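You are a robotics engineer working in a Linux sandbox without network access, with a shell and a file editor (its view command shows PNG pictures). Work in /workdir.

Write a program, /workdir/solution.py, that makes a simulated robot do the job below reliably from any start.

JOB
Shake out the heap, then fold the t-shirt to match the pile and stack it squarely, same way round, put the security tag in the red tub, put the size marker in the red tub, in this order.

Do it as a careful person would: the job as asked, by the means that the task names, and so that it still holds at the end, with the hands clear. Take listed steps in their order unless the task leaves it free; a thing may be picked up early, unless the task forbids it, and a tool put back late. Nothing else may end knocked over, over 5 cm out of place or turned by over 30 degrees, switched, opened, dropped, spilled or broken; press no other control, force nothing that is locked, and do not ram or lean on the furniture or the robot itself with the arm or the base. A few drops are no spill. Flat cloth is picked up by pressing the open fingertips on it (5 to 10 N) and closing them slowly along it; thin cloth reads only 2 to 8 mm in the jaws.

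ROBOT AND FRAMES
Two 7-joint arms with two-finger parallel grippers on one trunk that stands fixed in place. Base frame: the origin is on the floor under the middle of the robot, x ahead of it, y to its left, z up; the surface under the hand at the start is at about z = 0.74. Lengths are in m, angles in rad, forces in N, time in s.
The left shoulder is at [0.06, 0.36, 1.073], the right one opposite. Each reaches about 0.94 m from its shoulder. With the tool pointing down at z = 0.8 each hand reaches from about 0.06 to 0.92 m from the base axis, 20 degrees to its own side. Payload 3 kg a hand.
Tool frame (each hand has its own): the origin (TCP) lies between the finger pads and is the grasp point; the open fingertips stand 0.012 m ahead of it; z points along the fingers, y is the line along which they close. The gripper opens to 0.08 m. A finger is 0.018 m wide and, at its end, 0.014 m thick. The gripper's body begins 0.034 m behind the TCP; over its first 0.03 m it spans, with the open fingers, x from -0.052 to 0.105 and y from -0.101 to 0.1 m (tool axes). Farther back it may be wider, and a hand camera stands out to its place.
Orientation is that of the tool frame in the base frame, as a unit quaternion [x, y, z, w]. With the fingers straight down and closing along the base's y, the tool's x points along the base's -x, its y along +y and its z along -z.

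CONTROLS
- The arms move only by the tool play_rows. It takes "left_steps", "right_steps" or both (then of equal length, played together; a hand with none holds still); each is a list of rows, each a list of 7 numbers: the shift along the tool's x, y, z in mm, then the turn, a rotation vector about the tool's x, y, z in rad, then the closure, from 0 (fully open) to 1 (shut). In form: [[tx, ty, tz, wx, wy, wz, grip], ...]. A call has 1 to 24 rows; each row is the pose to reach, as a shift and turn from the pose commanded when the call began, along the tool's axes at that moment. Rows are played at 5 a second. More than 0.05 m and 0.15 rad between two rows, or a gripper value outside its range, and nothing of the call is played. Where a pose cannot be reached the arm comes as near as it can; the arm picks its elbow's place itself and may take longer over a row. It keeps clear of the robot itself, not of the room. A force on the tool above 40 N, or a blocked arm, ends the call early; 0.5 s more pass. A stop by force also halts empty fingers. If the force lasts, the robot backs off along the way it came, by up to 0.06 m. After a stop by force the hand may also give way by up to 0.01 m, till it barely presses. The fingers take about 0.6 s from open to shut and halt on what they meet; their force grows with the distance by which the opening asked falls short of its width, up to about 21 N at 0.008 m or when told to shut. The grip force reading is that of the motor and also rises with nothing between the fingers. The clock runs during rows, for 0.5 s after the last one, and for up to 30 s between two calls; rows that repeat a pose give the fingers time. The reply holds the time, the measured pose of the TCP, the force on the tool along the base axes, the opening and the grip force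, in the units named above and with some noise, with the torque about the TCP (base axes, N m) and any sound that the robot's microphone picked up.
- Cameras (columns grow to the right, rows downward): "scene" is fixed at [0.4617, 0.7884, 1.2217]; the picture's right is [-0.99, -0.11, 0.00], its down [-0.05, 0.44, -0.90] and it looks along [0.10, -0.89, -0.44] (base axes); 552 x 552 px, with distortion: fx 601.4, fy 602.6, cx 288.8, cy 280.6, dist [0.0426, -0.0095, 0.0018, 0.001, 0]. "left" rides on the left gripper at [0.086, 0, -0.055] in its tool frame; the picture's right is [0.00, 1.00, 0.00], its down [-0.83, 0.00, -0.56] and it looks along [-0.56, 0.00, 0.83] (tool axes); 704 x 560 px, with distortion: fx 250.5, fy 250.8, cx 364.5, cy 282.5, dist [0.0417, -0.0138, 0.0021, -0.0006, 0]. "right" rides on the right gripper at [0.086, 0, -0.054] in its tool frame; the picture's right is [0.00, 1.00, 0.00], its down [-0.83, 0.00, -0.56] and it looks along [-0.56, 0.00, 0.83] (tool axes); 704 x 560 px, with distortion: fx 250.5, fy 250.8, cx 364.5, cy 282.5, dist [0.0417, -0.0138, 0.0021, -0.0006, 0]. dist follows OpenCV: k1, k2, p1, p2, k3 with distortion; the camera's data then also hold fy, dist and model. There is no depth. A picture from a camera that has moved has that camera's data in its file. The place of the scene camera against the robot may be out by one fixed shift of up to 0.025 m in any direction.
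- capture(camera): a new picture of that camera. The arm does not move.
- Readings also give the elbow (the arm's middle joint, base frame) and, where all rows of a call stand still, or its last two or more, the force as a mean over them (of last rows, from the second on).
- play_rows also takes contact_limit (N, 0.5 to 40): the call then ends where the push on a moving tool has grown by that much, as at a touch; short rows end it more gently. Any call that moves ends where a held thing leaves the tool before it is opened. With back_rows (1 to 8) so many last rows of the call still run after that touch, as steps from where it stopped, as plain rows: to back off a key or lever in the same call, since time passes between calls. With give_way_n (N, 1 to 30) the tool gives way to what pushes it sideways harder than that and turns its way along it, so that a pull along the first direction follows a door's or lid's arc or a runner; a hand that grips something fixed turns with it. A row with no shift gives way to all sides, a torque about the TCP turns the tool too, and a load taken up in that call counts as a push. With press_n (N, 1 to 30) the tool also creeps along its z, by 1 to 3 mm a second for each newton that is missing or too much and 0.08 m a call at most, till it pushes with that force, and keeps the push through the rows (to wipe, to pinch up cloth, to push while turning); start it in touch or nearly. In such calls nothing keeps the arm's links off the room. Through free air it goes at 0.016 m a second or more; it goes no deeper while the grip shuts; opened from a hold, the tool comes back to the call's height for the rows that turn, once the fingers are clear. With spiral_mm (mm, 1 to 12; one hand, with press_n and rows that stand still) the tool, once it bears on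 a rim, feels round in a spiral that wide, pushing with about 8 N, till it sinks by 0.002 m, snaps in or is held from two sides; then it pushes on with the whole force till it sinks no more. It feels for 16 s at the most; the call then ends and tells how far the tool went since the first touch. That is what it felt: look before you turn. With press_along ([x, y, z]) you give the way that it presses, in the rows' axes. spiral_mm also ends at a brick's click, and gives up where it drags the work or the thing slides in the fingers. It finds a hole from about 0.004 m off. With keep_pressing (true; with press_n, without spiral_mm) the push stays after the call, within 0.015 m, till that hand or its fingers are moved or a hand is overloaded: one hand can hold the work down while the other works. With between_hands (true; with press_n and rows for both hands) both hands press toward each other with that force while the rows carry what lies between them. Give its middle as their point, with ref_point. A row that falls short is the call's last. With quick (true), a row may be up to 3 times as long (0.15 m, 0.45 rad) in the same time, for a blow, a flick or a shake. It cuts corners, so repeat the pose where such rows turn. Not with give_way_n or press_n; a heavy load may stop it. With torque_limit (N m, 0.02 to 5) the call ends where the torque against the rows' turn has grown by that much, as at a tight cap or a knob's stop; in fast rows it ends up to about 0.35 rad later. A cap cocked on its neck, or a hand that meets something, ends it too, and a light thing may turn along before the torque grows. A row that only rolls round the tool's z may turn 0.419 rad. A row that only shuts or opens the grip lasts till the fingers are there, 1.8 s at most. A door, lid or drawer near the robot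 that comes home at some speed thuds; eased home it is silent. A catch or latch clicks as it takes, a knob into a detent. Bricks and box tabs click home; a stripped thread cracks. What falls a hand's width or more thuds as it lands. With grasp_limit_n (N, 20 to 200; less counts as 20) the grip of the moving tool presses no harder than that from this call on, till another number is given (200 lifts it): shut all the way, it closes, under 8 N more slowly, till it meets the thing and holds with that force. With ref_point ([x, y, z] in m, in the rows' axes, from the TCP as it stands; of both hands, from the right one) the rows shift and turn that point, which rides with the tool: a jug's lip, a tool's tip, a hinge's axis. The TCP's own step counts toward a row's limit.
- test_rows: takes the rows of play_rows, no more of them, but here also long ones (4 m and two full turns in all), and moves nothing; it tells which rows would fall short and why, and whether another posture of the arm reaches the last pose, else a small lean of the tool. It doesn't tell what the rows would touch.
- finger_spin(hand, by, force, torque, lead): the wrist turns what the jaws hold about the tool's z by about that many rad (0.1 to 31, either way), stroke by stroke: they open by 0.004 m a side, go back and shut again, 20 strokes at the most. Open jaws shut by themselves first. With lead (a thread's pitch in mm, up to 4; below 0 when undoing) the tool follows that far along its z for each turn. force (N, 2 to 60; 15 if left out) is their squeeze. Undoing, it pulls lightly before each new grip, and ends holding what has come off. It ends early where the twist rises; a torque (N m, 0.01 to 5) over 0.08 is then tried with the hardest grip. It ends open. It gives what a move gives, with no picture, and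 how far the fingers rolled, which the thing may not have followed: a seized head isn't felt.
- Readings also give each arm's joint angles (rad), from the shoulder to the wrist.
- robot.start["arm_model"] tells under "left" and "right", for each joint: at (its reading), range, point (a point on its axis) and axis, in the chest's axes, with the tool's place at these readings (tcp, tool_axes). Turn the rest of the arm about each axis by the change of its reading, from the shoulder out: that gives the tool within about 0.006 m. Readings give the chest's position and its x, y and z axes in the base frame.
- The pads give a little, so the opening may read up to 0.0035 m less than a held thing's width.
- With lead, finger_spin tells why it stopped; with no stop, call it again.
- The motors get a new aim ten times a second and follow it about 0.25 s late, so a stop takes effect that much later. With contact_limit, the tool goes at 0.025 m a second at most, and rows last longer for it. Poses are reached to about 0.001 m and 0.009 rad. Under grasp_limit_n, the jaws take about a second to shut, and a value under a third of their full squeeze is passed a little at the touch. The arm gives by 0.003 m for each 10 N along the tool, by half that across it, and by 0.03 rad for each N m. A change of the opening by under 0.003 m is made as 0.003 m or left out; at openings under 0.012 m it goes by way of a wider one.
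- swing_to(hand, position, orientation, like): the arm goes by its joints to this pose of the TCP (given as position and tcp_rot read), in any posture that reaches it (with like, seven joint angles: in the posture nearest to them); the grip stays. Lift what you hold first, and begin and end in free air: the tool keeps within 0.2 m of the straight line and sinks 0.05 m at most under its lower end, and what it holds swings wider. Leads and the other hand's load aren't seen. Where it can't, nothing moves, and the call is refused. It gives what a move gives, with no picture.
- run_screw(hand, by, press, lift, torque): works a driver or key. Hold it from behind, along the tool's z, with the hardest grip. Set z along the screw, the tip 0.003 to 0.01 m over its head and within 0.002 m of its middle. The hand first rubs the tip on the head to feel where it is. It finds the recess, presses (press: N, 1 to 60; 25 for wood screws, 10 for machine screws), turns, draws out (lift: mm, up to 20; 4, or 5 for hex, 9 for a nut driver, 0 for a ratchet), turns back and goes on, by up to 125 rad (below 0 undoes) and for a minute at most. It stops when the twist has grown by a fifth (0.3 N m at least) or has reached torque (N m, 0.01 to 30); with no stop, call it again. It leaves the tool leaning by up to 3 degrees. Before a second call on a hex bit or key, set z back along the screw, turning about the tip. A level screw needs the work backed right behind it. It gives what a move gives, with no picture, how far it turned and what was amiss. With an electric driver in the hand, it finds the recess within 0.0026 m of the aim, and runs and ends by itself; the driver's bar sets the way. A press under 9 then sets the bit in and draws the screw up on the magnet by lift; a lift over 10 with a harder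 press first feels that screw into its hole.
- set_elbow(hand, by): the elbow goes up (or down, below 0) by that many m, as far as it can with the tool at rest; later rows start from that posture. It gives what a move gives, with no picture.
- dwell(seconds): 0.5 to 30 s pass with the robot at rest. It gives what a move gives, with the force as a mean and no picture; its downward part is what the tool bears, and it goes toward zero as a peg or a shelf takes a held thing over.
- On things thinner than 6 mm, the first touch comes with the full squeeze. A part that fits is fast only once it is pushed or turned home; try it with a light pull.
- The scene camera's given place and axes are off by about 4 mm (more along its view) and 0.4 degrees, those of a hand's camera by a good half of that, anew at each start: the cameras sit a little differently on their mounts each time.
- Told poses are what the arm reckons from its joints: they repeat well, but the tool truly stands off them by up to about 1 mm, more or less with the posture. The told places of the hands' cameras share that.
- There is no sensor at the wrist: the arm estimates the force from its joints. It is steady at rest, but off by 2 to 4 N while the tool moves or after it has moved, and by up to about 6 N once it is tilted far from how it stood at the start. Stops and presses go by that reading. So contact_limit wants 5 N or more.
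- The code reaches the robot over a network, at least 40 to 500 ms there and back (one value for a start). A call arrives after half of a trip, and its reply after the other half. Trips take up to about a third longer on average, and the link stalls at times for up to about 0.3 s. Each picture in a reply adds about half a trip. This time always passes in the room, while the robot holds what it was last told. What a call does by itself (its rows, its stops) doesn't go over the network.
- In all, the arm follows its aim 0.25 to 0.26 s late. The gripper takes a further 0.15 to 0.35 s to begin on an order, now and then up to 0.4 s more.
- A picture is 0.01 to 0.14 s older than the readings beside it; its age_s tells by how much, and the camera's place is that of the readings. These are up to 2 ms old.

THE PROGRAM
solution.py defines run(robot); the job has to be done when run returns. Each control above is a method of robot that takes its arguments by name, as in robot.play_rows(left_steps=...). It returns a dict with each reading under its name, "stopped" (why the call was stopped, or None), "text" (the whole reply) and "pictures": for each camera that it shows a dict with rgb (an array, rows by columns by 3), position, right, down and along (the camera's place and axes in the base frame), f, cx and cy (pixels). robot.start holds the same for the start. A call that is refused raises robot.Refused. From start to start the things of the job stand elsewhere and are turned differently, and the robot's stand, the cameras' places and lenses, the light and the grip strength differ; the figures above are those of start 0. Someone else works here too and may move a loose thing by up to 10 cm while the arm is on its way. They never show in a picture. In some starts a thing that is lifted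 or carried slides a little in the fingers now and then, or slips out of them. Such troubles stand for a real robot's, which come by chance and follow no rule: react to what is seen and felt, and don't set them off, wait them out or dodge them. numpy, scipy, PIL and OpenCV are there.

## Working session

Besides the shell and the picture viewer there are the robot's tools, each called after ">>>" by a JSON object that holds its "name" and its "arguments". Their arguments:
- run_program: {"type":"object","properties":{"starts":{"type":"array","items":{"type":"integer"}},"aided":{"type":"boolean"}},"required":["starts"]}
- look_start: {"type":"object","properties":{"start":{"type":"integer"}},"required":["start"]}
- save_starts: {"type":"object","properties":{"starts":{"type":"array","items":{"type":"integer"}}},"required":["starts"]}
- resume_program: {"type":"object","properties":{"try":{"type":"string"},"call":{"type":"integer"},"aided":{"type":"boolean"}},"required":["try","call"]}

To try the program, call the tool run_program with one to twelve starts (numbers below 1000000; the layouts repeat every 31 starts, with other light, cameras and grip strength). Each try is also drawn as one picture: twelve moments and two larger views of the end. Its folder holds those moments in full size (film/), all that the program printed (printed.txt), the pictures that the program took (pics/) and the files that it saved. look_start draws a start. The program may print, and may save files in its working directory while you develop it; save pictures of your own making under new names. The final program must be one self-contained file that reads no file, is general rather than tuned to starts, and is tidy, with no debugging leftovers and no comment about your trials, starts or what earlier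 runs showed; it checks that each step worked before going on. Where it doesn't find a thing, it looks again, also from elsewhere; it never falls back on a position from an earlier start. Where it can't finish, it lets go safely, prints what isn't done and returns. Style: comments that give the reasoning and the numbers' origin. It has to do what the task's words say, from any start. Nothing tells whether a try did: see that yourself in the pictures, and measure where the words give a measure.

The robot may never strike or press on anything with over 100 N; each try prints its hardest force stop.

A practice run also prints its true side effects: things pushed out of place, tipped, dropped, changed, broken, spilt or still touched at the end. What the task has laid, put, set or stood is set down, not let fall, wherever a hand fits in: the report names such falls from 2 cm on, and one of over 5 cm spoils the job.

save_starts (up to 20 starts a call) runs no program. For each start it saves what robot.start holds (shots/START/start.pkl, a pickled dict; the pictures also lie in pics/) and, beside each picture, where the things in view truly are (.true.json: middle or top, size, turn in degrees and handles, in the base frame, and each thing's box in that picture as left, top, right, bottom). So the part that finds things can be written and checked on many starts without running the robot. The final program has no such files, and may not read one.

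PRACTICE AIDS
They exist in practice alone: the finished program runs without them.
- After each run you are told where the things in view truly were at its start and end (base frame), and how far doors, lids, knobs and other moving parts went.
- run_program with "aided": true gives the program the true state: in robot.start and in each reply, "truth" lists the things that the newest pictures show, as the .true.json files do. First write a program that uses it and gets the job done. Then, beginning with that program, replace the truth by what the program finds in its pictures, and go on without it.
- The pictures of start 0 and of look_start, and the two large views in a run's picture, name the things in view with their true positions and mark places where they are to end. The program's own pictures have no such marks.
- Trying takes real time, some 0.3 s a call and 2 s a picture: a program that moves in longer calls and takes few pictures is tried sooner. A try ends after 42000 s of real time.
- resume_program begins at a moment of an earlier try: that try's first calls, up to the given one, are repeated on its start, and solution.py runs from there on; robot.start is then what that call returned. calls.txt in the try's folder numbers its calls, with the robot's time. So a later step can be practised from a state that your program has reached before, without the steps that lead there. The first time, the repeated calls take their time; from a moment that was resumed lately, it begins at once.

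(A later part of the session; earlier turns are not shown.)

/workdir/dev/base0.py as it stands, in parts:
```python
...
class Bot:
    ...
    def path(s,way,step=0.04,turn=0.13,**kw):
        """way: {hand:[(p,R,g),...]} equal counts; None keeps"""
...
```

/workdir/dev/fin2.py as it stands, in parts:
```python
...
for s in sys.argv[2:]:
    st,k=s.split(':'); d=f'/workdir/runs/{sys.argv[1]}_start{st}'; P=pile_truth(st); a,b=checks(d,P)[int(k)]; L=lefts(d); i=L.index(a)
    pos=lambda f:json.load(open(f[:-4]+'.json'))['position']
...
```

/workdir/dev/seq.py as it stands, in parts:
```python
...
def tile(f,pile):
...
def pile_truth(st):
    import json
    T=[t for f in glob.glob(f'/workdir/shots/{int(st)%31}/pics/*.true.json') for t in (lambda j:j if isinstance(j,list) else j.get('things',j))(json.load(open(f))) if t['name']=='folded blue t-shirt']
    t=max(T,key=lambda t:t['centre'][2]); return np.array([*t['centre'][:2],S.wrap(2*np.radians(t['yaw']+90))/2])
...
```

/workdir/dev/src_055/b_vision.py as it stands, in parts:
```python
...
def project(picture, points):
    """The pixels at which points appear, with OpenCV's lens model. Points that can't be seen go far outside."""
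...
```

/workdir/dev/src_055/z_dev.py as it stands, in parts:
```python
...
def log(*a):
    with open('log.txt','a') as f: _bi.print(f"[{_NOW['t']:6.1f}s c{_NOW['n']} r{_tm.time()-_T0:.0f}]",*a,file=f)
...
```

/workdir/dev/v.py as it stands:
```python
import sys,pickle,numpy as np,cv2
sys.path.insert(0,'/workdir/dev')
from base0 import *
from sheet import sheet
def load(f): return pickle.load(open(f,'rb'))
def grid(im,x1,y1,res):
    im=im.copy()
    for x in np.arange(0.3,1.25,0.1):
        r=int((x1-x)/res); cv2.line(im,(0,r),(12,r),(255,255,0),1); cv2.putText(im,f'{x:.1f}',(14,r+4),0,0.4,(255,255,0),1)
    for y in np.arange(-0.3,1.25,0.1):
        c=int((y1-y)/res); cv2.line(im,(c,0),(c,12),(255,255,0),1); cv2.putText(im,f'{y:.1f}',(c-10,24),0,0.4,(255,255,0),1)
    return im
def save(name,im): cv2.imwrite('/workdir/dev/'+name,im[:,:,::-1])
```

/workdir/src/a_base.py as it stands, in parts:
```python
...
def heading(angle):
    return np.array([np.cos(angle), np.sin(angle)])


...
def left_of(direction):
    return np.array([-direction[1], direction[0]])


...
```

```bash
cd /workdir; cat src/d_small.py | sed -n 100,175p; cat src/z_dev.py; cat dev/land.py; cat dev/seq.py
```

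```text
        gap = held + 0.012
        reach = 0.035 if self.name == TAG and held < 0.035 else 0.014  # how far the thing juts from the jaws
        outline = np.array(list(product((-reach, 0, reach), (-held / 2, held / 2), [0.016])))
        # The floor is 0.003 thick. A thing that was taken with a leaning hand hangs askew, and so lower.
        height = TABLE_Z + FINGERTIP + 0.011 + 0.02 * abs(lean)
        choices = []
        for along, across, quarter in product(np.linspace(-0.04, 0.04, 13), np.linspace(-0.024, 0.024, 7), range(4)):
            spot = at(tub.centre + along * tub.along + across * tub.across, height)
            yaw = bearing(tub.along) + quarter * np.pi / 2
            if right_can_turn(spot, yaw):
                load = spot + outline @ tool(yaw).T
                points = np.vstack([hand_outline(spot, tool(yaw), gap), load])
                walls = -tub.outside(points[points[:, 2] < TUB_RIM, :2]).max() - 0.003
                room = min(clearance(points, others), 0.012) + 2 * min(walls, 0.008)
                # With room enough, leave as much of the tub's far end as can be for the next thing.
                taken = ((load[:, :2] - tub.centre) @ tub.along).max()
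                choices.append((room - 0.05 * taken - 0.01 * abs(across), spot, yaw))
        _, spot, yaw = max(choices, key=lambda choice: choice[0])
        log("place", np.round(spot, 3), "tub", tub.centre.round(3), round(tub.long, 3), round(tub.wide, 3), T_thing("red tub"), round(yaw, 2))  #dev
        arms.move(right=[(spot + 0.12 * UP, tool(yaw), None, 0.06), (spot + 0.055 * UP,)])
        if not arms.feel_to("right", spot) and arms.position("right")[2] > spot[2] + 0.015:
            raise Mishap("the hand met something on its way into the tub")
        arms.move(right=[(None, None, opening(gap))])
        arms.move(right=[(spot + 0.06 * UP, None, None, 0.025), (spot + 0.14 * UP,)])

    def put_back(self):
        """Open a hand that a mishap has left shut. What it still holds is first set down where it was taken."""
        arms = self.arms
        spot, rot, grip = self.grasps[-1]
        if length(arms.position("right") - spot) > 0.02:
            arms.move(right=[(at(arms.position("right"), 0.9),), (spot + 0.14 * UP, rot), (spot + 0.05 * UP,)])
            if arms.gap("right") > self.EMPTY:
                arms.feel_to("right", spot + 0.002 * UP)
        arms.move(right=[(None, None, grip)])

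    def put_in_tub(self):
        """Look, and carry the thing over, till it is seen lying within the tub's rim."""
        near = self.table.pile.centre + [-0.02, -0.22]
        trouble = Mishap(f"the {self.name} does not stay in the tub")
        for tries_left in range(ATTEMPTS, -1, -1):
            try:
                if self.arms.grip["right"] == SHUT:
                    self.put_back()
                thing, _ = self.search(self.finder, self.name, near)
                tub, _ = self.search(find_tub, "red tub", near)
                if tub.outside(thing.centre) < -0.005:
                    return
                if tries_left:
                    self.set_in_tub(tub, self.pick(thing))
                    near = tub.centre
            except Mishap as mishap:
                log("MISHAP", mishap)  #dev
                trouble = mishap
        raise trouble


def run(robot):
    table = Table(Arms(robot))
    steps = {"shake out, fold and stack the t-shirt": lambda: fold_and_stack(table),
             f"put the {TAG} in the red tub": SmallThing(table, TAG, find_tag).put_in_tub,
             f"put the {MARKER} in the red tub": SmallThing(table, MARKER, find_marker).put_in_tub}
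    try:
        for name in list(steps):
            steps[name]()
            del steps[name]
            if not SMALL: return  #dev
    except Mishap as mishap:
        print(f"Stopped because {mishap}. Not done: {'; '.join(steps)}.")
    try:
        table.withdraw()
    except Mishap as mishap:
        print(f"The hands could not be withdrawn: {mishap}.")


# ---- development hooks (not part of the final program) ----
import pickle as _pk, time as _tm, builtins as _bi
PILES={0: [0.577, 0.088], 1: [0.571, 0.076], 2: [0.576, 0.022], 3: [0.576, 0.174], 4: [0.567, 0.143], 5: [0.583, 0.071], 6: [0.582, 0.057], 7: [0.571, 0.037], 8: [0.588, 0.135], 9: [0.578, 0.186], 10: [0.557, 0.06], 11: [0.579, 0.122], 12: [0.569, 0.121], 13: [0.583, -0.065], 14: [0.582, -0.05], 15: [0.57, 0.149], 16: [0.571, 0.157], 17: [0.594, 0.162], 18: [0.586, 0.181], 19: [0.582, 0.079], 20: [0.587, 0.129], 21: [0.571, 0.152], 22: [0.58, 0.161], 23: [0.617, 0.004], 24: [0.562, 0.152], 25: [0.578, 0.12], 26: [0.58, 0.041], 27: [0.575, 0.213], 28: [0.577, 0.066], 29: [0.577, 0.168], 30: [0.563, 0.09]}
_T0=_tm.time(); _NOW={'t':0.0,'n':0,'truth':None,'shirt':None,'pile':None}
def log(*a):
    with open('log.txt','a') as f: _bi.print(f"[{_NOW['t']:6.1f}s c{_NOW['n']} r{_tm.time()-_T0:.0f}]",*a,file=f)
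def _thing(name):
    t=[t for t in (_NOW['truth'] or []) if t['name']==name and 'centre' in t]
    return max(t,key=lambda t:t['centre'][2]) if t else None
def T_pile():
    t=_thing('folded blue t-shirt'); return t and (t['centre'][:2],round(np.radians(t['yaw']+90),3))
def T_thing(n): t=_thing(n); return t and (t["centre"],t.get("yaw"))
def T_shirt(): return _NOW['shirt'] and _NOW['shirt']['centre']
def _C(): t=_NOW['shirt']; return np.array(t['own_corners']+[t['neck']])[:,:2]
def T_what(p):
    if not _NOW['shirt']: return '?'
    D=length(_C()-p); o=np.argsort(D)
    return '/'.join(f"{['h0','h1','s2','s3','n'][k]}:{int(D[k]*100)}" for k in o[:3] if k==o[0] or D[k]<0.08)
def T_face():
    if not _NOW['shirt']: return '?'
    C=_C(); v=C[4]-C[:2].mean(0); return ('h0-left' if left_of(v)@(C[0]-C[1])>0 else 'h0-right')+f" neck {C[4]}"
def VARIANT(job): v=VARS.get(_NOW.get('start'),3); return v if isinstance(v,int) else 3
def T_now(): return _NOW["t"]
def T_force(what):
    if VARS.get(_NOW.get('start'))==what:
        del VARS[_NOW['start']]; raise Mishap('forced '+what)
def T_cap():
    if _NOW['t']>CAP: raise RuntimeError('cap')
def T_snap(arms,txt):
    arms.look('scene'); t=_thing('blue t-shirt'); log(txt,t and {k:t[k] for k in (('own_corners','neck','corners','top_z') if txt=='end' else ('own_corners',))})
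def _which(start):
    t=[t for t in start.get('truth') or [] if t['name']=='folded blue t-shirt']
    if not t: return None
    c=max(t,key=lambda t:t['centre'][2])['centre'][:2]
    return min(PILES,key=lambda k:length(np.array(PILES[k])-c))
class _Spy:
    def __init__(s,robot): s._r=robot; s.start=robot.start; s.Refused=robot.Refused; s._k=0; _NOW['start']=_which(robot.start); _NOW['truth']=robot.start.get('truth'); _NOW['shirt']=_thing('blue t-shirt')
    def __getattr__(s,name):
        fn=getattr(s._r,name)
        def call(**kw):
            if _NOW['t']>HARD: raise RuntimeError('hard cap')
            r=fn(**kw); _NOW['t']=r.get('time',_NOW['t']); _NOW['n']+=1
            if name=='capture':
                s._k+=1; cam=kw['camera']; _NOW['truth']=r.get('truth'); t=_thing('blue t-shirt'); _NOW['shirt']=t or _NOW['shirt']
                _pk.dump(dict(r['pictures'][cam],truth=r.get('truth'),state={k:v for k,v in r.items() if k not in('pictures','truth','text')}),open(f'p{s._k:02d}_{cam}.pkl','wb'))
                log('picture',s._k,cam,*([f"open {t['lies_open']} top {t['top_z']}"] if t else []))
            elif name in('play_rows','swing_to'):
                o={k:v for k,v in kw.items() if not k.endswith('_steps') and k not in('press_along','orientation','like','position')}
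                with open('moves.txt','a') as f:
                    _bi.print(_NOW['n'],r['time'],o,*[f"| {h[0]} n{len(kw.get(h+'_steps',''))} {r[h+'_position']} gap {r[h+'_finger_gap']} F {r[h+'_contact_force']} q {r[h+'_joint angles']}" for h in('left','right') if h+'_steps' in kw or kw.get('hand')==h],file=f)
                    extra=[l for l in r['text'].split('\n') if not l.startswith(('left_','right_','time','chest')) and 'allow a turn' not in l]
                    if extra: _bi.print('     ',extra,file=f)
                if r['stopped']: log('STOP',r['stopped'][:110])
            return r
        return call
_run=run
def run(robot):
    import traceback
    open('t0.txt','w').write(_tm.ctime())
    try: _run(_Spy(robot))
    except Exception: log(traceback.format_exc()); _bi.print('EXC',traceback.format_exc()[-250:])
import sys,glob,re; sys.path.insert(0,'/workdir/dev'); sys.path.insert(0,'/workdir')
from seq import *
for run in sys.argv[1].split(','):
  for d in sorted(glob.glob(f'/workdir/runs/{run}_start*'),key=lambda d:int(d.split('start')[1])):
    st=d.split('start')[1]; P=pile_truth(st); a=S.heading(P[2]); b=S.left_of(a); out=''
    for l in open(d+'/log.txt'):
        w=l.split('] ',1)[-1].split()
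        if not w or not l.startswith('['): continue
        if w[0]=='picture' and w[1].isdigit(): n=int(w[1])
        elif w[0]=='fit': size=w[-3]
        elif w[:2]==['packet','gaps']:
            T=[[t for t in load(glob.glob(f'{d}/p{k:02d}_*.pkl')[0])['truth'] if t['name']=='blue t-shirt'][0] for k in (n-2,n)]
            far=[np.sort(np.array(t['corners'])[:,0])[2:].mean()-edge for t in T]
            out=f'{run}:{st} size {size} far {far[0]*1000:.0f},{far[1]*1000:.0f} g {float(w[2])*1000:.0f},{float(w[3])*1000:.0f}'
        elif w[0]=='packet': edge=float(w[-1])
        elif w[0] in('hang','laid','end') and ' c' in l:
            p=load(glob.glob(f'{d}/p{n:02d}_*.pkl')[0]); t=[t for t in p['truth'] if t['name']=='blue t-shirt']
            if not t: continue
            t=t[0]; loc=lambda q:np.array([(np.array(q[:2])-P[:2])@a,(np.array(q[:2])-P[:2])@b,q[2]-0.782])*1000
            call=int(re.search(r' c(\d+) ',l).group(1)); ml=[m for m in open(d+'/moves.txt') if m.startswith(f'{call-1} ')][0]; hand=loc(np.mean([eval(x) for x in re.findall(r' n\d+ (\[[^]]*\])',ml)],0)); C=np.array([loc(q) for q in t['corners']]); c=loc(t['centre'])
            near=C[np.argsort(C[:,0])[:2]]; near=near[np.argsort(-near[:,1])]
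            if w[0]=='hang': out+=f' | hang hand {hand[0]:.0f} c {c[0]:.0f},{c[1]:.0f} low {hand[2]-C[:,2].min():.0f}'
            elif w[0]=='laid': out+=f' | laid hand {hand[0]:.0f} c {c[0]:.0f} near {near[0,0]:.0f},{near[1,0]:.0f}'
            else:
                N=loc(t['neck']); print(out+f" | end c {c[0]:.0f},{c[1]:.0f} near {near[0,0]:.0f},{near[1,0]:.0f} neck {N[0]:.0f},{N[1]:.0f} len {N[0]-near[:,0].mean():.0f} sides {C[:,1].max():.0f},{C[:,1].min():.0f} top {t['top_z']*1000-782:.0f}")
import sys,glob,re; sys.path.insert(0,'/workdir/dev'); sys.path.insert(0,'/workdir')
from v import load,save
import numpy as np,cv2,solution as S
# seq.py run:start[:first] ... : every picture as a 330 px tile (top views for the left camera, shirt-centred crops for the scene)
COL=[(255,0,0),(255,128,0),(0,255,0),(0,255,255),(255,255,0)]
def tile(f,pile):
    p=load(f); t=[t for t in (p.get('truth') or []) if t['name']=='blue t-shirt']; N=330
    if 'scene' in f or 'right' in f:
        c=np.array([*pile[:2],0.88 if t and t[0]['top_z']>0.9 else 0.78]); uv=S.project(p,c); h=int(p['f']*(0.21 if c[2]>0.8 else 0.17)/np.linalg.norm(c-p['position']))
        im=cv2.resize(cv2.getRectSubPix(p['rgb'],(2*h,2*h),tuple(map(float,uv))),(N,N),interpolation=cv2.INTER_CUBIC)
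    else:
        onpile=abs(p['position'][1]-pile[1])<0.1
        c,half,z=(pile[:2],0.165,0.797) if onpile else ((0.63,0.5),0.265,0.745)
        v=S.TopView(p,np.array(c),(half,half),z,2*half/N); im=v.rgb.astype(np.uint8).copy()[:N,:N].copy()
        px=lambda q:tuple(int(k) for k in ((np.array(q[:2])-v.xy[0,0])/v.cell)[::-1])
        if onpile:
            a=S.heading(pile[2]); b=S.left_of(a)
            cv2.polylines(im,[np.array([px(pile[:2]+i*0.1145*a+j*0.0945*b) for i,j in((-1,-1),(-1,1),(1,1),(1,-1))])],True,(255,255,255),1)
            if t: cv2.polylines(im,[np.array([px(q) for q in t[0]['corners']])],True,(255,0,0),1)
        if t:
            for k,q in enumerate(t[0]['own_corners']+[t[0]['neck']]): cv2.circle(im,px(q),3,COL[k],-1)
        im=im[::-1,::-1].copy()
    cv2.putText(im,f.split('/')[-2].replace('_start',':')+' '+f.split('/')[-1][:3],(3,14),0,0.45,(0,0,0),1); return im
def pile_truth(st):
    import json
    T=[t for f in glob.glob(f'/workdir/shots/{int(st)%31}/pics/*.true.json') for t in (lambda j:j if isinstance(j,list) else j.get('things',j))(json.load(open(f))) if t['name']=='folded blue t-shirt']
    t=max(T,key=lambda t:t['centre'][2]); return np.array([*t['centre'][:2],S.wrap(2*np.radians(t['yaw']+90))/2])
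if __name__=='__main__':
    cols=int(sys.argv[1]); ims=[]
    for s in sys.argv[2:]:
        run,sts,*first=s.split(':')
        for st in sts.split(','):
            al=sorted(glob.glob(f'/workdir/runs/{run}_start{st}/p*_*.pkl'))
            if first: al=eval('np.array(al)['+(first[0].replace('~',':') if '~' in first[0] else '['+first[0]+']')+']')
            ims+=[tile(f,pile_truth(st)) for f in al]
            while len(ims)%cols and len(al)>1: ims.append(np.zeros_like(ims[0]))
    while len(ims)%cols: ims.append(np.zeros_like(ims[0]))
    save('o.png',np.vstack([np.hstack(ims[k:k+cols]) for k in range(0,len(ims),cols)]))
```

```bash
cd /workdir; sed -n 37,80p runs/057_start218/log.txt | cut -c1-220; cat src/a_base.py | sed -n 1,120p
```

```text
[ 189.7s c81 r1805] packet 0.026 skew -0.12 size 0.205 0.174 off [0.093 0.048] edge 0.422
[ 196.2s c83 r1873] stroke [0.57 0.49] [-0.09 -0.03] 0.12
[ 197.8s c85 r1893] picture 16 left open 0.25 top 0.786
[ 197.8s c85 r1894] packet 0.041 skew 0.02 size 0.19 0.176 off [-0.005 -0.002] edge 0.422
[ 212.5s c90 r1914] picture 17 left open 0.25 top 0.786
[ 215.6s c92 r1949] picture 18 left open 0.24 top 0.813
[ 218.6s c93 r1987] packet gaps 0.0024 0.0027
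[ 226.3s c95 r2102] again left 0.0044
[ 229.6s c97 r2155] again right 0.0031
[ 231.0s c99 r2187] picture 19 left open 0.19 top 0.883
[ 231.0s c100 r2192] picture 20 right open 0.19 top 0.883
[ 231.0s c100 r2192] lifted 0.45796480080623936 0.019999999999999574 0.20024067063201006 0.17648476650734446
[ 238.3s c103 r2319] picture 21 left open 0.13 top 1.037
[ 238.3s c104 r2323] picture 22 scene open 0.13 top 1.037
[ 238.3s c104 r2323] hang {'own_corners': [[0.449, 0.107, 0.978], [0.422, 0.042, 0.974], [0.465, 0.073, 0.92], [0.399, 0.162, 0.838]]}
[ 241.8s c106 r2377] picture 23 left open 0.17 top 0.953
[ 243.9s c108 r2413] picture 24 left open 0.24 top 0.917
[ 246.0s c110 r2450] picture 25 left open 0.27 top 0.868
[ 246.0s c111 r2455] picture 26 scene open 0.27 top 0.868
[ 246.0s c111 r2455] laid {'own_corners': [[0.623, 0.131, 0.788], [0.602, 0.068, 0.797], [0.583, 0.085, 0.782], [0.493, 0.206, 0.741]]}
[ 255.1s c116 r2506] picture 27 scene open 0.31 top 0.833
[ 255.1s c116 r2506] wiped {'own_corners': [[0.628, 0.133, 0.783], [0.61, 0.065, 0.795], [0.583, 0.085, 0.782], [0.492, 0.206, 0.741]]}
[ 263.2s c120 r2530] picture 28 left open 0.32 top 0.822
[ 265.4s c122 r2531] picture 29 left open 0.32 top 0.822
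[ 268.5s c124 r2534] picture 30 left open 0.32 top 0.822
[ 270.5s c126 r2535] picture 31 left open 0.32 top 0.822
[ 270.5s c126 r2536] seam 0.083 [-0.016  0.018]
[ 270.5s c126 r2536] stack the shirt does not lie squarely on the pile 0.229 0.225 0.82
[ 275.9s c128 r2574] stroke [0.55 0.09] [ 0.01 -0.02] -0.35
[ 275.9s c128 r2574] squared [ 0.015 -0.016] -0.347
[ 277.7s c130 r2585] picture 32 left open 0.32 top 0.824
[ 279.1s c132 r2586] picture 33 left open 0.32 top 0.824
[ 279.1s c132 r2587] seam 0.085 [-0.009  0.008]
[ 279.1s c132 r2587] stack the shirt does not lie squarely on the pile 0.233 0.22 0.83
[ 283.9s c134 r2614] stroke [0.56 0.08] [ 0.01 -0.01] -0.2
[ 283.9s c134 r2614] squared [ 0.008 -0.009] -0.198
[ 286.3s c136 r2625] picture 34 left open 0.32 top 0.829
[ 287.6s c138 r2626] picture 35 left open 0.32 top 0.829
[ 287.6s c138 r2626] seam 0.077 [-0.007 -0.005]
[ 287.6s c138 r2626] stack the shirt does not lie squarely on the pile 0.236 0.214 0.83
[ 287.6s c139 r2627] picture 36 scene open 0.32 top 0.829
[ 287.6s c139 r2627] end {'own_corners': [[0.636, 0.115, 0.783], [0.614, 0.042, 0.793], [0.587, 0.073, 0.782], [0.515, 0.212, 0.741]], 'neck': [0.658, 0.06, 0.783], 'corners': [[0.472, -0.041, 0.778], [0.66, -0.023, 0.81
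[ 287.6s c139 r2627] flaw the shirt does not lie squarely on the pile
"""Shake out a t-shirt, fold it like those on the pile, stack it, then put tag and size marker in the red tub.

1. Lift the heap, shake it, and work from corner to corner till each hand holds a sleeve. Laid down so, the
   shirt shows a straight hem.
2. Take the hem by its corners and lay the shirt out flat. It has to lie on its front; if it doesn't, begin
   again from the other sleeve. Fold the hem up to the neck, then fold both sides in.
3. Slide this packet till its shoulders overhang the table, take them by their faces and drape the packet onto
   the pile. That turns it front up, with the collar at the far end like the pile's. A poor stack is done again.
4. Set the tag, then the marker, down in the tub, and see that they lie there.

Everything is found with the hand cameras, whose places are known best. Lengths are in m and angles in rad, in
the base frame; "near" and "far" are as seen from the robot.
"""
from itertools import product

import cv2
import numpy as np
from scipy.spatial.transform import Rotation

# The robot and the table, from their description.
SHOULDER = {"left": np.array([0.06, 0.36, 1.073]), "right": np.array([0.06, -0.36, 1.073])}
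SIDE = {"left": 1, "right": -1}
FINGERS_DOWN = np.diag([-1.0, 1.0, -1.0])
FULL_GAP = 0.08
FINGERTIP = 0.012  # how far the fingertips stand ahead of the TCP
OPEN, AJAR, SHUT = 0.0, 0.4, 1.0
UP = np.array([0.0, 0.0, 1.0])
TABLE_Z = 0.74

# Heights of the things. The cameras give no depth, so each thing is measured in the plane of its top.
PILE_TOP = TABLE_Z + 0.042  # two folded shirts
TUB_RIM = TABLE_Z + 0.045
TAG, MARKER = "security tag", "size marker"

# The work places are laid out for a table that begins at this x, and are moved to suit the edge that is seen.
NOMINAL_EDGE = 0.42

# The shirt, lying flat, is 0.31 wide at the hem, 0.48 from sleeve tip to sleeve tip and 0.415 from hem to neck.
BODY_HALF = 0.165  # half its width, a little generous for the loft of a fold
PILE_WIDTH = 0.185  # the pile's shirts are this wide and about 0.225 long
PACKET_HALF = 0.089  # the shirt is folded a little smaller, since it spreads when it is laid down
PACKET_LENGTH = 0.22  # and the collar adds to its length
LONGEST_HANG = 0.49  # from a sleeve tip to the opposite hem corner
HEM_HOLD = 0.296  # between two hands that hold the hem just taut
HANGING_Z = TABLE_Z + 0.45  # two hands at this height hold it clear of the table
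OVER_PILE_Z = PILE_TOP + 0.02  # the lowest that the right hand may go while it is by the pile

TOLERANCE = 0.022  # the job allows the stack 0.025, and the hand cameras measure to about 0.003
SEAM_SHOWS = 0.04  # half of the share by which a seam is darker than the cloth beside it
ATTEMPTS = 8


class Mishap(Exception):
    """A step did not work; the text says what was seen or felt."""


# ---------------------------------------------------------------- geometry


def turn(vector):
    return Rotation.from_rotvec(vector).as_matrix()


def heading(angle):
    return np.array([np.cos(angle), np.sin(angle)])


def bearing(vector):
    return np.arctan2(vector[1], vector[0])


def left_of(direction):
    return np.array([-direction[1], direction[0]])


def wrap(angle):
    return (angle + np.pi) % (2 * np.pi) - np.pi


def length(vector):
    return np.linalg.norm(vector, axis=-1)


def unit(vector):
    return vector / length(vector)


def at(xy, z):
    return np.array([xy[0], xy[1], z])


def opening(gap):
    """The closure at which the fingers stand this far apart."""
    return 1 - gap / FULL_GAP


def tool(yaw=0.0, lean=0.0):
    """Fingers down, closing across the direction `yaw`, with their tips leant toward that direction."""
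    return turn([0, 0, yaw]) @ turn([0, -lean, 0]) @ FINGERS_DOWN


def wrist_span(hand, position, rot):
    """How far the wrist must be from the shoulder for this pose; the straight arm spans 0.72.

    By the arm model the wrist lies 0.207 behind the TCP and 0.088 beside the tool's axis.
    """
    flange = position - 0.207 * rot[:, 2] - SHOULDER[hand]
    along = flange @ rot[:, 2]
    return np.hypot(length(flange - along * rot[:, 2]) - 0.088, along)


def reaching(hand, position, rot):
    """Lean the fingers away from the shoulder just so far that the elbow stays bent."""
    out = unit((position - SHOULDER[hand])[:2])
    for lean in np.arange(0, 1.01, 0.05):
        leaned = turn(lean * np.array([out[1], -out[0], 0])) @ rot
        if wrist_span(hand, position, leaned) < 0.68:
            break
    return leaned
```

```bash
cd /workdir; cat src/b_vision.py
```

```text
# ---------------------------------------------------------------- seeing


def project(picture, points):
    """The pixels at which points appear, with OpenCV's lens model. Points that can't be seen go far outside."""
    offset = np.asarray(points, float) - picture["position"]
    depth = offset @ picture["along"]
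    x = offset @ picture["right"] / np.maximum(depth, 1e-3)
    y = offset @ picture["down"] / np.maximum(depth, 1e-3)
    k1, k2, p1, p2, k3 = picture["dist"]
    r2 = np.minimum(x * x + y * y, 3.6)  # the picture's corners; farther out the polynomial folds back
    radial = 1 + k1 * r2 + k2 * r2 ** 2 + k3 * r2 ** 3
    u = picture["f"] * (x * radial + 2 * p1 * x * y + p2 * (r2 + 2 * x * x)) + picture["cx"]
    v = picture["fy"] * (y * radial + p1 * (r2 + 2 * y * y) + 2 * p2 * x * y) + picture["cy"]
    return np.where(((depth > 0.01) & (r2 < 3.6))[..., None], np.stack([u, v], -1), -1e4)


class TopView:
    """A picture redrawn as a map of the level plane at height z, so that lengths and angles can be read off."""

    def __init__(self, picture, centre, half, z=TABLE_Z + 0.004, cell=0.002, angle=0.0):
        self.cell = cell
        self.axes = np.array([heading(angle), left_of(heading(angle))])
        steps = [np.arange(-h, h, cell) for h in half]
        self.xy = centre + np.stack(np.meshgrid(*steps, indexing="ij"), -1) @ self.axes
        points = np.concatenate([self.xy, np.full(self.xy.shape[:2] + (1,), z)], -1)
        uv = project(picture, points).astype(np.float32)
        self.rgb = cv2.remap(picture["rgb"], uv[..., 0], uv[..., 1], cv2.INTER_LINEAR).astype(np.float32)
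        self.seen = ((uv > 1) & (uv < np.array(picture["rgb"].shape[1::-1]) - 2)).all(-1)

    def channels(self):
        return np.moveaxis(cv2.GaussianBlur(self.rgb, (0, 0), 0.7), -1, 0)

    def blue(self):
        """Shirt cloth. Ratios of colours hold in any light; the 20 keeps the grain of black parts out."""
        r, g, b = self.channels()
        return ((b - r) / (b + r + 20) > 0.03) & (b > 1.08 * g)

    def region(self, corners):
        cells = (corners - self.xy[0, 0]) @ self.axes.T / self.cell
        mask = np.zeros(self.xy.shape[:2], np.uint8)
        return cv2.fillConvexPoly(mask, cv2.convexHull(np.round(cells[:, ::-1]).astype(np.int32)), 1) > 0

    def blobs(self, mask, least):
        """The mask's connected patches of at least this area, the largest first."""
        mask = cv2.morphologyEx(mask.astype(np.uint8), cv2.MORPH_OPEN, np.ones((3, 3), np.uint8))
        count, labels, stats, _ = cv2.connectedComponentsWithStats(mask)
        order = sorted(range(1, count), key=lambda k: -stats[k, cv2.CC_STAT_AREA])
        return [labels == k for k in order if stats[k, cv2.CC_STAT_AREA] * self.cell ** 2 >= least]


class Box:
    """The smallest rectangle round some points. `along` is its long direction, taken away from the robot."""

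    def __init__(self, points):
        centre, size, degrees = cv2.minAreaRect(points.astype(np.float32))
        self.centre, self.centroid = np.array(centre), points.mean(0)
        along = heading(np.radians(degrees) + (np.pi / 2 if size[1] > size[0] else 0))
        self.along = along if along[0] >= 0 else -along
        self.across = left_of(self.along)
        self.long, self.wide = max(size), min(size)

    def corners(self, margin=0.0):
        return np.array([self.centre + i * (self.long / 2 + margin) * self.along
                         + j * (self.wide / 2 + margin) * self.across for i in (-1, 1) for j in (-1, 1)])

    def outside(self, points):
        """How far points lie outside the rectangle; below 0 within it."""
        offset = points - self.centre
        return np.maximum(abs(offset @ self.along) - self.long / 2, abs(offset @ self.across) - self.wide / 2)


def find_pile(picture):
    """The pile is as blue as the heap, but covers 0.04 square metres and fills its rectangle, as no heap does."""
    view = TopView(picture, np.array([0.62, 0.1]), (0.3, 0.45), PILE_TOP)
    best, best_fill = None, 0.85
    for blob in view.blobs(view.blue(), 0.03):
        box = Box(view.xy[blob])
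        fill = blob.sum() * view.cell ** 2 / (box.long * box.wide)
        if fill > best_fill and box.long < 0.28:
            best, best_fill = box, fill
    return best


class Cloth:
    """The shirt as it lies on the free part of the table, left of the pile.

    `cover` tells for each point of the outline which share of a disk of radius 0.05 round it is cloth: a half at a
    straight edge, a quarter at a square corner, less at a tip. Where it is low, a pinch takes only that corner.
    """

    def __init__(self, picture, pile, edge, z=TABLE_Z + 0.004):
        self.edge = edge
        self.view = view = TopView(picture, np.array([0.62, 0.45]), (0.36, 0.55), z)
        # Leave out all that the pile hides from this camera; its two shirts lie up to 0.018 out of line.
        eye, rim = np.array(picture["position"]), pile.corners(0.018)
        seen_at = [eye[:2] + (rim - eye[:2]) * (eye[2] - z) / (eye[2] - h) for h in (TABLE_Z, PILE_TOP)]
        self.on_pile = view.region(np.vstack(seen_at))
        blobs = view.blobs(view.blue() & ~self.on_pile & (view.xy[..., 1] > pile.centre[1]), 0.004)
        if not blobs:
            raise Mishap("the shirt is not in view")
        self.mask = blobs[0]
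        self.points = view.xy[self.mask]
        self.area = len(self.points) * view.cell ** 2
        contours = cv2.findContours(self.mask.astype(np.uint8), cv2.RETR_EXTERNAL, cv2.CHAIN_APPROX_NONE)[0]
        columns, rows = max(contours, key=len)[:, 0].T
        disk = cv2.getStructuringElement(cv2.MORPH_ELLIPSE, (51, 51)).astype(np.float32)
        cover = cv2.filter2D(self.mask.astype(np.float32), -1, disk / disk.sum(), borderType=cv2.BORDER_CONSTANT)
        cut = cv2.dilate(self.on_pile.astype(np.uint8), np.ones((7, 7), np.uint8))[rows, columns] > 0
        self.outline = view.xy[rows, columns][~cut]
        self.cover = cover[rows, columns][~cut]

    def best(self, score):
        return self.outline[np.argmax(score)]

    def corner(self, direction, near=None):
        """The corner that stands out most in a direction; with `near`, within about 0.05 of that place."""
        astray = 0 if near is None else 3 * np.maximum(length(self.outline - near) - 0.05, 0)
        return self.best(self.outline @ unit(direction) - 0.05 * self.cover - astray)

    def inward(self, point):
        return unit(self.points[length(self.points - point) < 0.05].mean(0) - point)


# A template gives, for places `up` from the middle of the shape's lower edge and `side` to either side of its
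# axis, how much it matters that there is cloth, and how much that there is none.


def hem_template(up, side):
    """A straight hem with two square corners, to within 0.004."""
    cloth = (up > 0.004) & (up < 0.09) & (side < 0.14)
    table = (up > -0.035) & (side < 0.185) & (up < 0.06) & ((up < -0.004) | (side > 0.162))
    return cloth, table


def half_template(up, side):
    """The shirt folded in half. Only the crease and its two corners are sure; the sleeves lie as they fell."""
    depth = np.clip(np.minimum(up, BODY_HALF - side) / 0.02, -1, 1) * ((abs(up) < 0.04) & (side < 0.2))
    return np.maximum(depth, 0) + 0.2 * ((up > 0.04) & (up < 0.17) & (side < 0.12)), np.maximum(-depth, 0)


def packet_template(up, side):
    """The folded shirt. The edges are soft over 0.02, so that a packet of another size is still centred."""
    off = abs(up - PACKET_LENGTH / 2)
    depth = np.clip(np.minimum(PACKET_LENGTH / 2 - off, PACKET_HALF - side) / 0.02, -1, 1)
    depth *= (off < 0.16) & (side < 0.14)
    return np.maximum(depth, 0), np.maximum(-depth, 0)


class Fit:
    """Where a template fits the cloth best, tried at these angles and turned about the point `middle` up its axis.

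    `misfit` is the area that disagrees, as a share of the template's.
    """

    def __init__(self, cloth, template, angles, middle):
        cell = 2 * cloth.view.cell
        xy = cloth.view.xy[::2, ::2]
        covered = cloth.mask[::2, ::2]
        # Beyond the table's edge cloth hangs down out of sight, so that its absence counts for little.
        bare = (~covered & ~cloth.on_pile[::2, ::2]) * np.interp(cloth.edge - xy[..., 0], (0, 0.04), (1, 0.3))
        grid = np.stack(np.meshgrid(*[cell * np.arange(-85, 86)] * 2, indexing="ij"), -1)

        def overlap(mask, weights):
            return cv2.filter2D(mask.astype(np.float32), -1, weights.astype(np.float32), borderType=cv2.BORDER_CONSTANT)

        self.misfit = np.inf
        for angle in angles:
            up, side = heading(angle), left_of(heading(angle))
            inside, around = template(middle + grid @ up, abs(grid @ side))
            cost = (overlap(bare, inside) + overlap(covered, around)) / inside.sum()
            cost += overlap(covered, inside) < 0.7 * inside.sum()  # or the hidden area behind the pile would fit
            if cost.min() < self.misfit:
                self.misfit, self.up, self.side = float(cost.min()), up, side
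                self.origin = xy.reshape(-1, 2)[cost.argmin()] - middle * up

    def point(self, up, side=0.0):
        return self.origin + up * self.up + side * self.side

    def local(self, points):
        return (points - self.origin) @ self.up, (points - self.origin) @ self.side


def fit_hem(cloth):
    """The hem of a shirt that was laid down by its sleeves, toward the far right."""
    return Fit(cloth, hem_template, np.arange(-1.0, 0.25, 0.04), 0.03)


def find_neck(picture, near, up):
    """The middle of the neck of the flat shirt, from the collar's right tip (the left may hang off the table).

    That tip stands 0.016 above the middle of the neck and 0.057 beside it.
    """
    view = TopView(picture, near, (0.09, 0.12), angle=bearing(up))
    blobs = view.blobs(view.blue(), 0.005)
    if not blobs:
        raise Mishap("the collar is not in view")
    points = view.xy[blobs[0]]
    tip = points[np.argmax(points @ (up - 0.15 * left_of(up)))]
    return tip - 0.016 * up + 0.057 * left_of(up)


def front_neckline(picture, neck, up, z=TABLE_Z + 0.006):
    """How plainly the seam of the front neckline shows, and where its lowest point is.

    Only the front has a dark, round seam that dips 31 to 70 mm below the top edge. It is some 8 % darker than
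    the cloth beside it; grain and soft wrinkles give about 1 %. The map's cells are millimetres.
    """
    view = TopView(picture, neck, (0.13, 0.1), z, 0.001, bearing(up))
    blue = view.blue()
    light = cv2.GaussianBlur(np.log(view.rgb.sum(-1) + 30), (0, 0), 1.0)
    dark = cv2.morphologyEx(light, cv2.MORPH_BLACKHAT, np.ones((9, 1), np.uint8))
    dark *= cv2.erode(blue.astype(np.uint8), np.ones((9, 9), np.uint8))
    rows = np.arange(len(blue))[:, None]
    depth = np.where(blue, rows, 0).max(0) - rows
    seam = np.zeros_like(dark)
    # Try arcs 72 mm wide with radii of 26 to 55 mm; an arc counts for as dark as 70 % of its points are.
    for bend in (0.009, 0.012, 0.015, 0.019):
        for tilt in np.linspace(-0.36, 0.36, 7):
            along = [np.roll(dark, (-round(bend * d * d + tilt * d), -d), (0, 1)) for d in range(-36, 37, 4)]
            seam = np.maximum(seam, np.percentile(along, 30, axis=0))
    seam *= (depth > 31) & (depth < 70) & (abs((view.xy - neck) @ left_of(up)) < 0.055)
    return seam.max(), view.xy.reshape(-1, 2)[seam.argmax()]


def find_edge(picture, near, within):
    """The x of the table's front edge: the farthest line across the view along all of which the colour changes.

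    Nearer lines belong to the floor and the robot's stand.
    """
    view = TopView(picture, np.array([near, picture["position"][1]]), (within, 0.2), TABLE_Z, 0.001)
    step = length(cv2.Sobel(np.log(cv2.GaussianBlur(view.rgb, (0, 0), 1.0) + 20), -1, 0, 1))
    bare = cv2.dilate((view.blue() | ~view.seen).astype(np.uint8), np.ones((11, 11), np.uint8)) == 0
    lines = np.array([np.percentile(row[free], 25) if free.sum() > 100 else 0 for row, free in zip(step, bare)])
    farthest = np.flatnonzero(lines > 0.4 * lines.max()).max(initial=0)
    return view.xy[np.argmax(np.where(abs(np.arange(len(lines)) - farthest) < 6, lines, 0)), 0, 0]


def boxes(view, mask, long, wide):
    """Rectangles round those patches of the mask that are wholly in the picture and have sides in these ranges."""
    border = cv2.dilate((~view.seen).astype(np.uint8), np.ones((9, 9), np.uint8)) > 0
    found = [Box(view.xy[blob]) for blob in view.blobs(mask, 0.3 * long[0] * wide[0]) if not border[blob].any()]
    return [box for box in found if long[0] < box.long < long[1] and wide[0] < box.wide < wide[1]]


def find_tub(picture, near):
    """A red rim of about 0.13 by 0.11."""
    view = TopView(picture, near, (0.25, 0.25), TUB_RIM)
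    r, g, b = view.channels()
    return boxes(view, r > 1.5 * np.maximum(g, b) + 10, (0.11, 0.17), (0.09, 0.15))


def find_marker(picture, near):
    """A green cube of 0.02, which looks longer from aside. Closing the mask fills in its white label."""
    view = TopView(picture, near, (0.25, 0.25), TABLE_Z + 0.012, 0.001)
    r, g, b = view.channels()
    green = (g > 1.3 * r + 5) & (g > 1.2 * b + 5)
    return boxes(view, cv2.morphologyEx(green.astype(np.uint8), cv2.MORPH_CLOSE, np.ones((19, 19), np.uint8)),
                 (0.014, 0.042), (0.012, 0.034))


def find_tag(picture, near):
    """A grey bar 0.05 long. Grey is told by being bluer than the beige table, whatever the camera's cast.

    The tag is as bright as the table; the robot's own grey parts are less than half as bright.
    """
    view = TopView(picture, near, (0.25, 0.25), TABLE_Z + 0.01, 0.001)
    r, g, b = view.channels()
    coolness = (b - r) / (b + r + 20)
    mostly_table = (view.xy[..., 0] > NOMINAL_EDGE) & (r > 30) & (r < 1.5 * g)
    beige = np.percentile(coolness[mostly_table], 25)
    # In the tub the tag takes on a red tinge, but stands out all the more from what is round it.
    on_red = cv2.morphologyEx(np.minimum(coolness, beige), cv2.MORPH_TOPHAT, np.ones((31, 31), np.uint8)) > 0.1
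    grey = (coolness > beige + 0.085) | on_red & (r < 1.3 * g)
    grey &= (g < 1.15 * np.maximum(r, b)) & (g > 0.55 * np.median(g[mostly_table]))
    return boxes(view, cv2.morphologyEx(grey.astype(np.uint8), cv2.MORPH_OPEN, np.ones((7, 7), np.uint8)),
                 (0.041, 0.064), (0.014, 0.031))
```

```bash
cd /workdir/dev; cat > a57.py <<'E'
import sys,glob,re; sys.path.insert(0,'/workdir/dev'); sys.path.insert(0,'/workdir')
from seq import *
def idx(d):
    I={}
    for l in open(d+'/log.txt'):
        w=l.split('] ',1)[-1].split()
        if not w or not l.startswith('['): continue
        if w[0]=='picture' and w[1].isdigit(): n=int(w[1])
        elif w[0] in('lifted','hang','laid','wiped','stack') and w[0] not in I:
            I[w[0]]=n
            if w[0]=='lifted': I['pk']=list(map(float,w[1:5]))
            if w[0]=='stack': I['box']=w[-3:]; I['ok']=w[1]=='None'
        elif w[:2]==['packet','gaps']: I['gaps']=w[2:]; I['scoop']=n
        elif w[0]=='packet': I['edge']=float(w[-1]); I['packet']=n; I.setdefault('packet0',n)
    return I
def pic(d,n): return glob.glob(f'{d}/p{n:02d}_*.pkl')[0]
def shirt(d,n):
    t=[t for t in load(pic(d,n))['truth'] if t['name']=='blue t-shirt']; return t[0] if t else None
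def dirs(run): return sorted(glob.glob(f'/workdir/runs/{run}_start*'),key=lambda d:int(d.split('start')[1]))
if __name__=='__main__':
  ims=[]
  for d in dirs(sys.argv[1]):
    st=d.split('start')[1]; P=pile_truth(st); a=S.heading(P[2]); b=S.left_of(a); I=idx(d)
    if 'stack' not in I: print(st,'none'); continue
    loc=lambda q:np.array([(np.array(q[:2])-P[:2])@a,(np.array(q[:2])-P[:2])@b,q[2]-0.782])*1000
    t=shirt(d,I['stack']-1); C=np.array([loc(q) for q in t['corners']]); c=loc(t['centre']); N=loc(t['neck'])
    near=C[np.argsort(C[:,0])[:2]]; near=near[np.argsort(-near[:,1])]
    print(st,'ok' if I['ok'] else 'REJ',f"yaw {P[2]:.2f} size {I['pk'][2]*1000:.0f} w {I['pk'][3]*1000:.0f} gaps {I['gaps']} box {I['box']} | c {c[0]:.0f},{c[1]:.0f} near {near[0,0]:.0f},{near[1,0]:.0f} neck {N[0]:.0f},{N[1]:.0f} far {C[:,0].max():.0f} sides {C[:,1].max():.0f},{C[:,1].min():.0f} top {t['top_z']*1000-782:.0f} size {t.get('size')}")
    ims.append(tile(pic(d,I['stack']-1),P))
  while len(ims)%4: ims.append(np.zeros_like(ims[0]))
  save('o.png',np.vstack([np.hstack(ims[k:k+4]) for k in range(0,len(ims),4)]))
E
python3 a57.py 057
```

```text
218 REJ yaw -0.10 size 200 w 176 gaps ['0.0024', '0.0027'] box ['0.229', '0.225', '0.82'] | c -23,1 near -113,-71 neck 78,18 far 103 sides 124,-131 top 40 size None
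220 ok yaw 0.19 size 217 w 179 gaps ['0.0086', '0.0092'] box ['0.231', '0.188', '0.93'] | c -2,2 near -105,-101 neck 110,-1 far 101 sides 93,-87 top 32 size None
221 ok yaw 0.03 size 210 w 175 gaps ['0.0088', '0.0042'] box ['0.227', '0.188', '0.92'] | c -7,-6 near -112,-94 neck 101,0 far 103 sides 90,-110 top 34 size None
226 ok yaw 0.10 size 202 w 175 gaps ['0.0076', '0.005'] box ['0.223', '0.18', '0.9'] | c -16,-4 near -118,-107 neck 71,18 far 88 sides 91,-100 top 43 size None
229 REJ yaw -0.02 size 210 w 195 gaps ['0.0089', '0.0091'] box ['0.239', '0.21', '0.89'] | c 23,5 near -55,-92 neck 124,-14 far 135 sides 116,-107 top 31 size None
230 ok yaw 0.10 size 214 w 177 gaps ['0.0104', '0.0046'] box ['0.229', '0.185', '0.93'] | c -3,1 near -114,-91 neck 107,22 far 112 sides 95,-98 top 34 size None
231 REJ yaw 0.09 size 208 w 182 gaps ['0.008', '0.0061'] box ['0.236', '0.212', '0.85'] | c 9,-17 near -111,-60 neck 115,4 far 134 sides 98,-133 top 30 size None
235 ok yaw -0.10 size 214 w 171 gaps ['0.0099', '0.009'] box ['0.227', '0.178', '0.93'] | c -9,-2 near -113,-114 neck 98,4 far 99 sides 84,-87 top 33 size None
236 ok yaw 0.00 size 222 w 173 gaps ['0.0084', '0.0078'] box ['0.233', '0.175', '0.94'] | c -19,3 near -118,-117 neck 92,20 far 93 sides 86,-80 top 38 size None
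242 ok yaw 0.03 size 217 w 175 gaps ['0.0097', '0.008'] box ['0.239', '0.189', '0.92'] | c -7,5 near -102,-111 neck 111,9 far 96 sides 97,-89 top 42 size None
243 ok yaw 0.02 size 208 w 191 gaps ['0.0086', '0.0092'] box ['0.227', '0.203', '0.92'] | c -11,-1 near -108,-108 neck 98,0 far 93 sides 101,-97 top 31 size None
247 ok yaw 0.03 size 212 w 181 gaps ['0.01', '0.007'] box ['0.227', '0.186', '0.94'] | c -8,3 near -111,-103 neck 102,8 far 101 sides 95,-93 top 34 size None
```

View /workdir/dev/o.png

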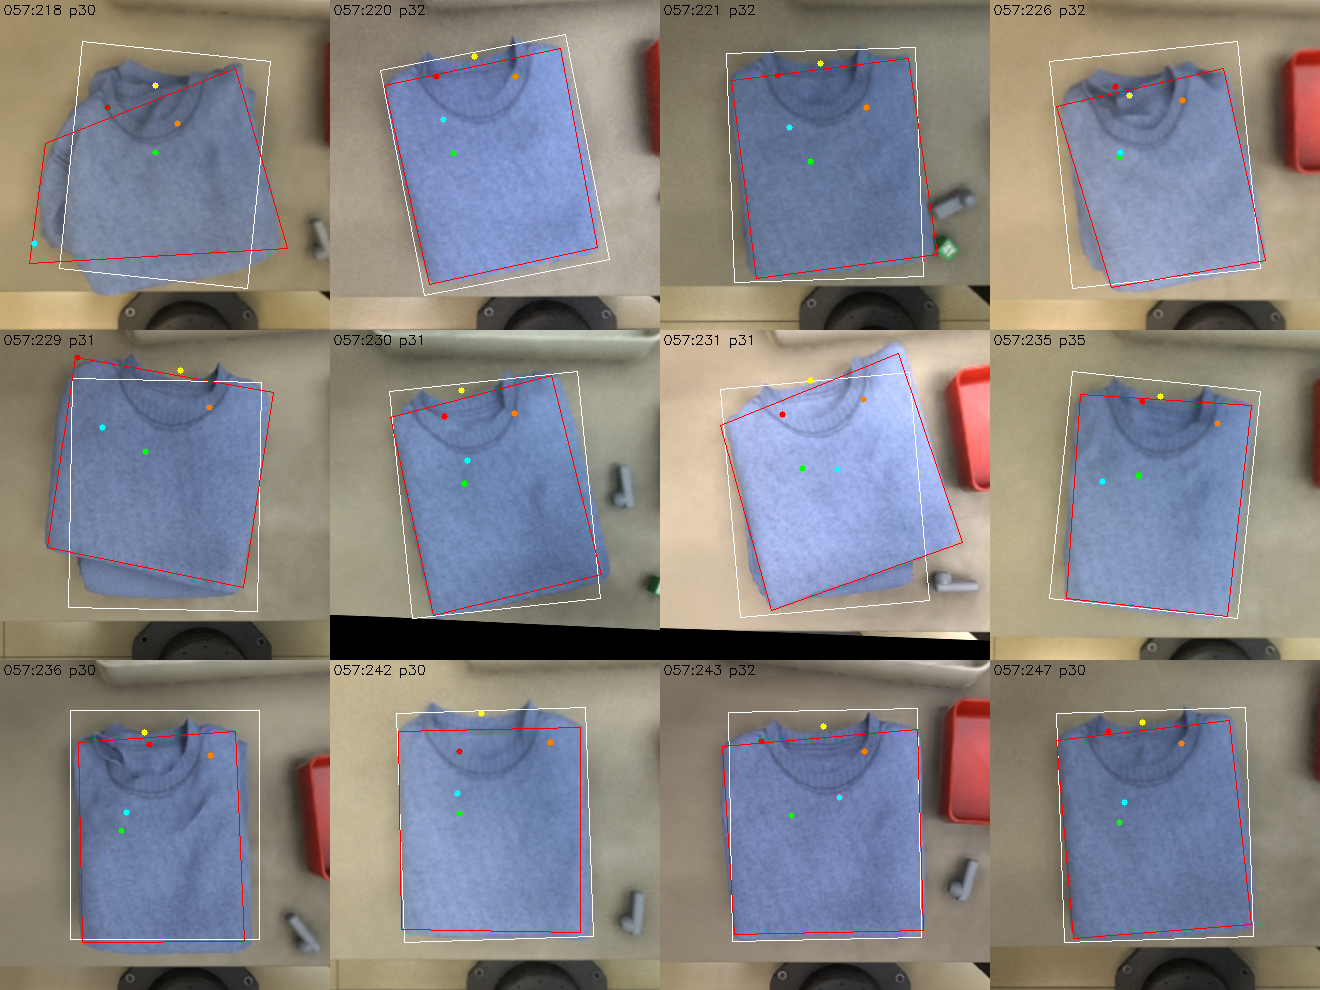

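```bash
cd /workdir/dev; cat > b57.py <<'E'
from a57 import *
rows=[]
for st in sys.argv[2].split(','):
    d=f'/workdir/runs/{sys.argv[1]}_start{st}'; I=idx(d); r=[]
    for n in (I['lifted']-1,I['lifted'],I['hang']-1,I['hang']+1,I['hang']+2):
        p=load(pic(d,n)); im=p['rgb'].copy(); t=shirt(d,n)
        for q in t['corners']:
            uv=S.project(p,np.array(q)); cv2.circle(im,tuple(map(int,uv)),6,(255,0,0),-1)
        im=cv2.resize(im,(352,280),interpolation=cv2.INTER_AREA); cv2.putText(im,f'{st} {n}',(3,14),0,0.5,(255,255,0),1); r.append(im)
    rows.append(np.hstack(r))
save('o.png',np.vstack(rows))
E
python3 b57.py 057 235,229,231,218
```

```text
(no output)
```

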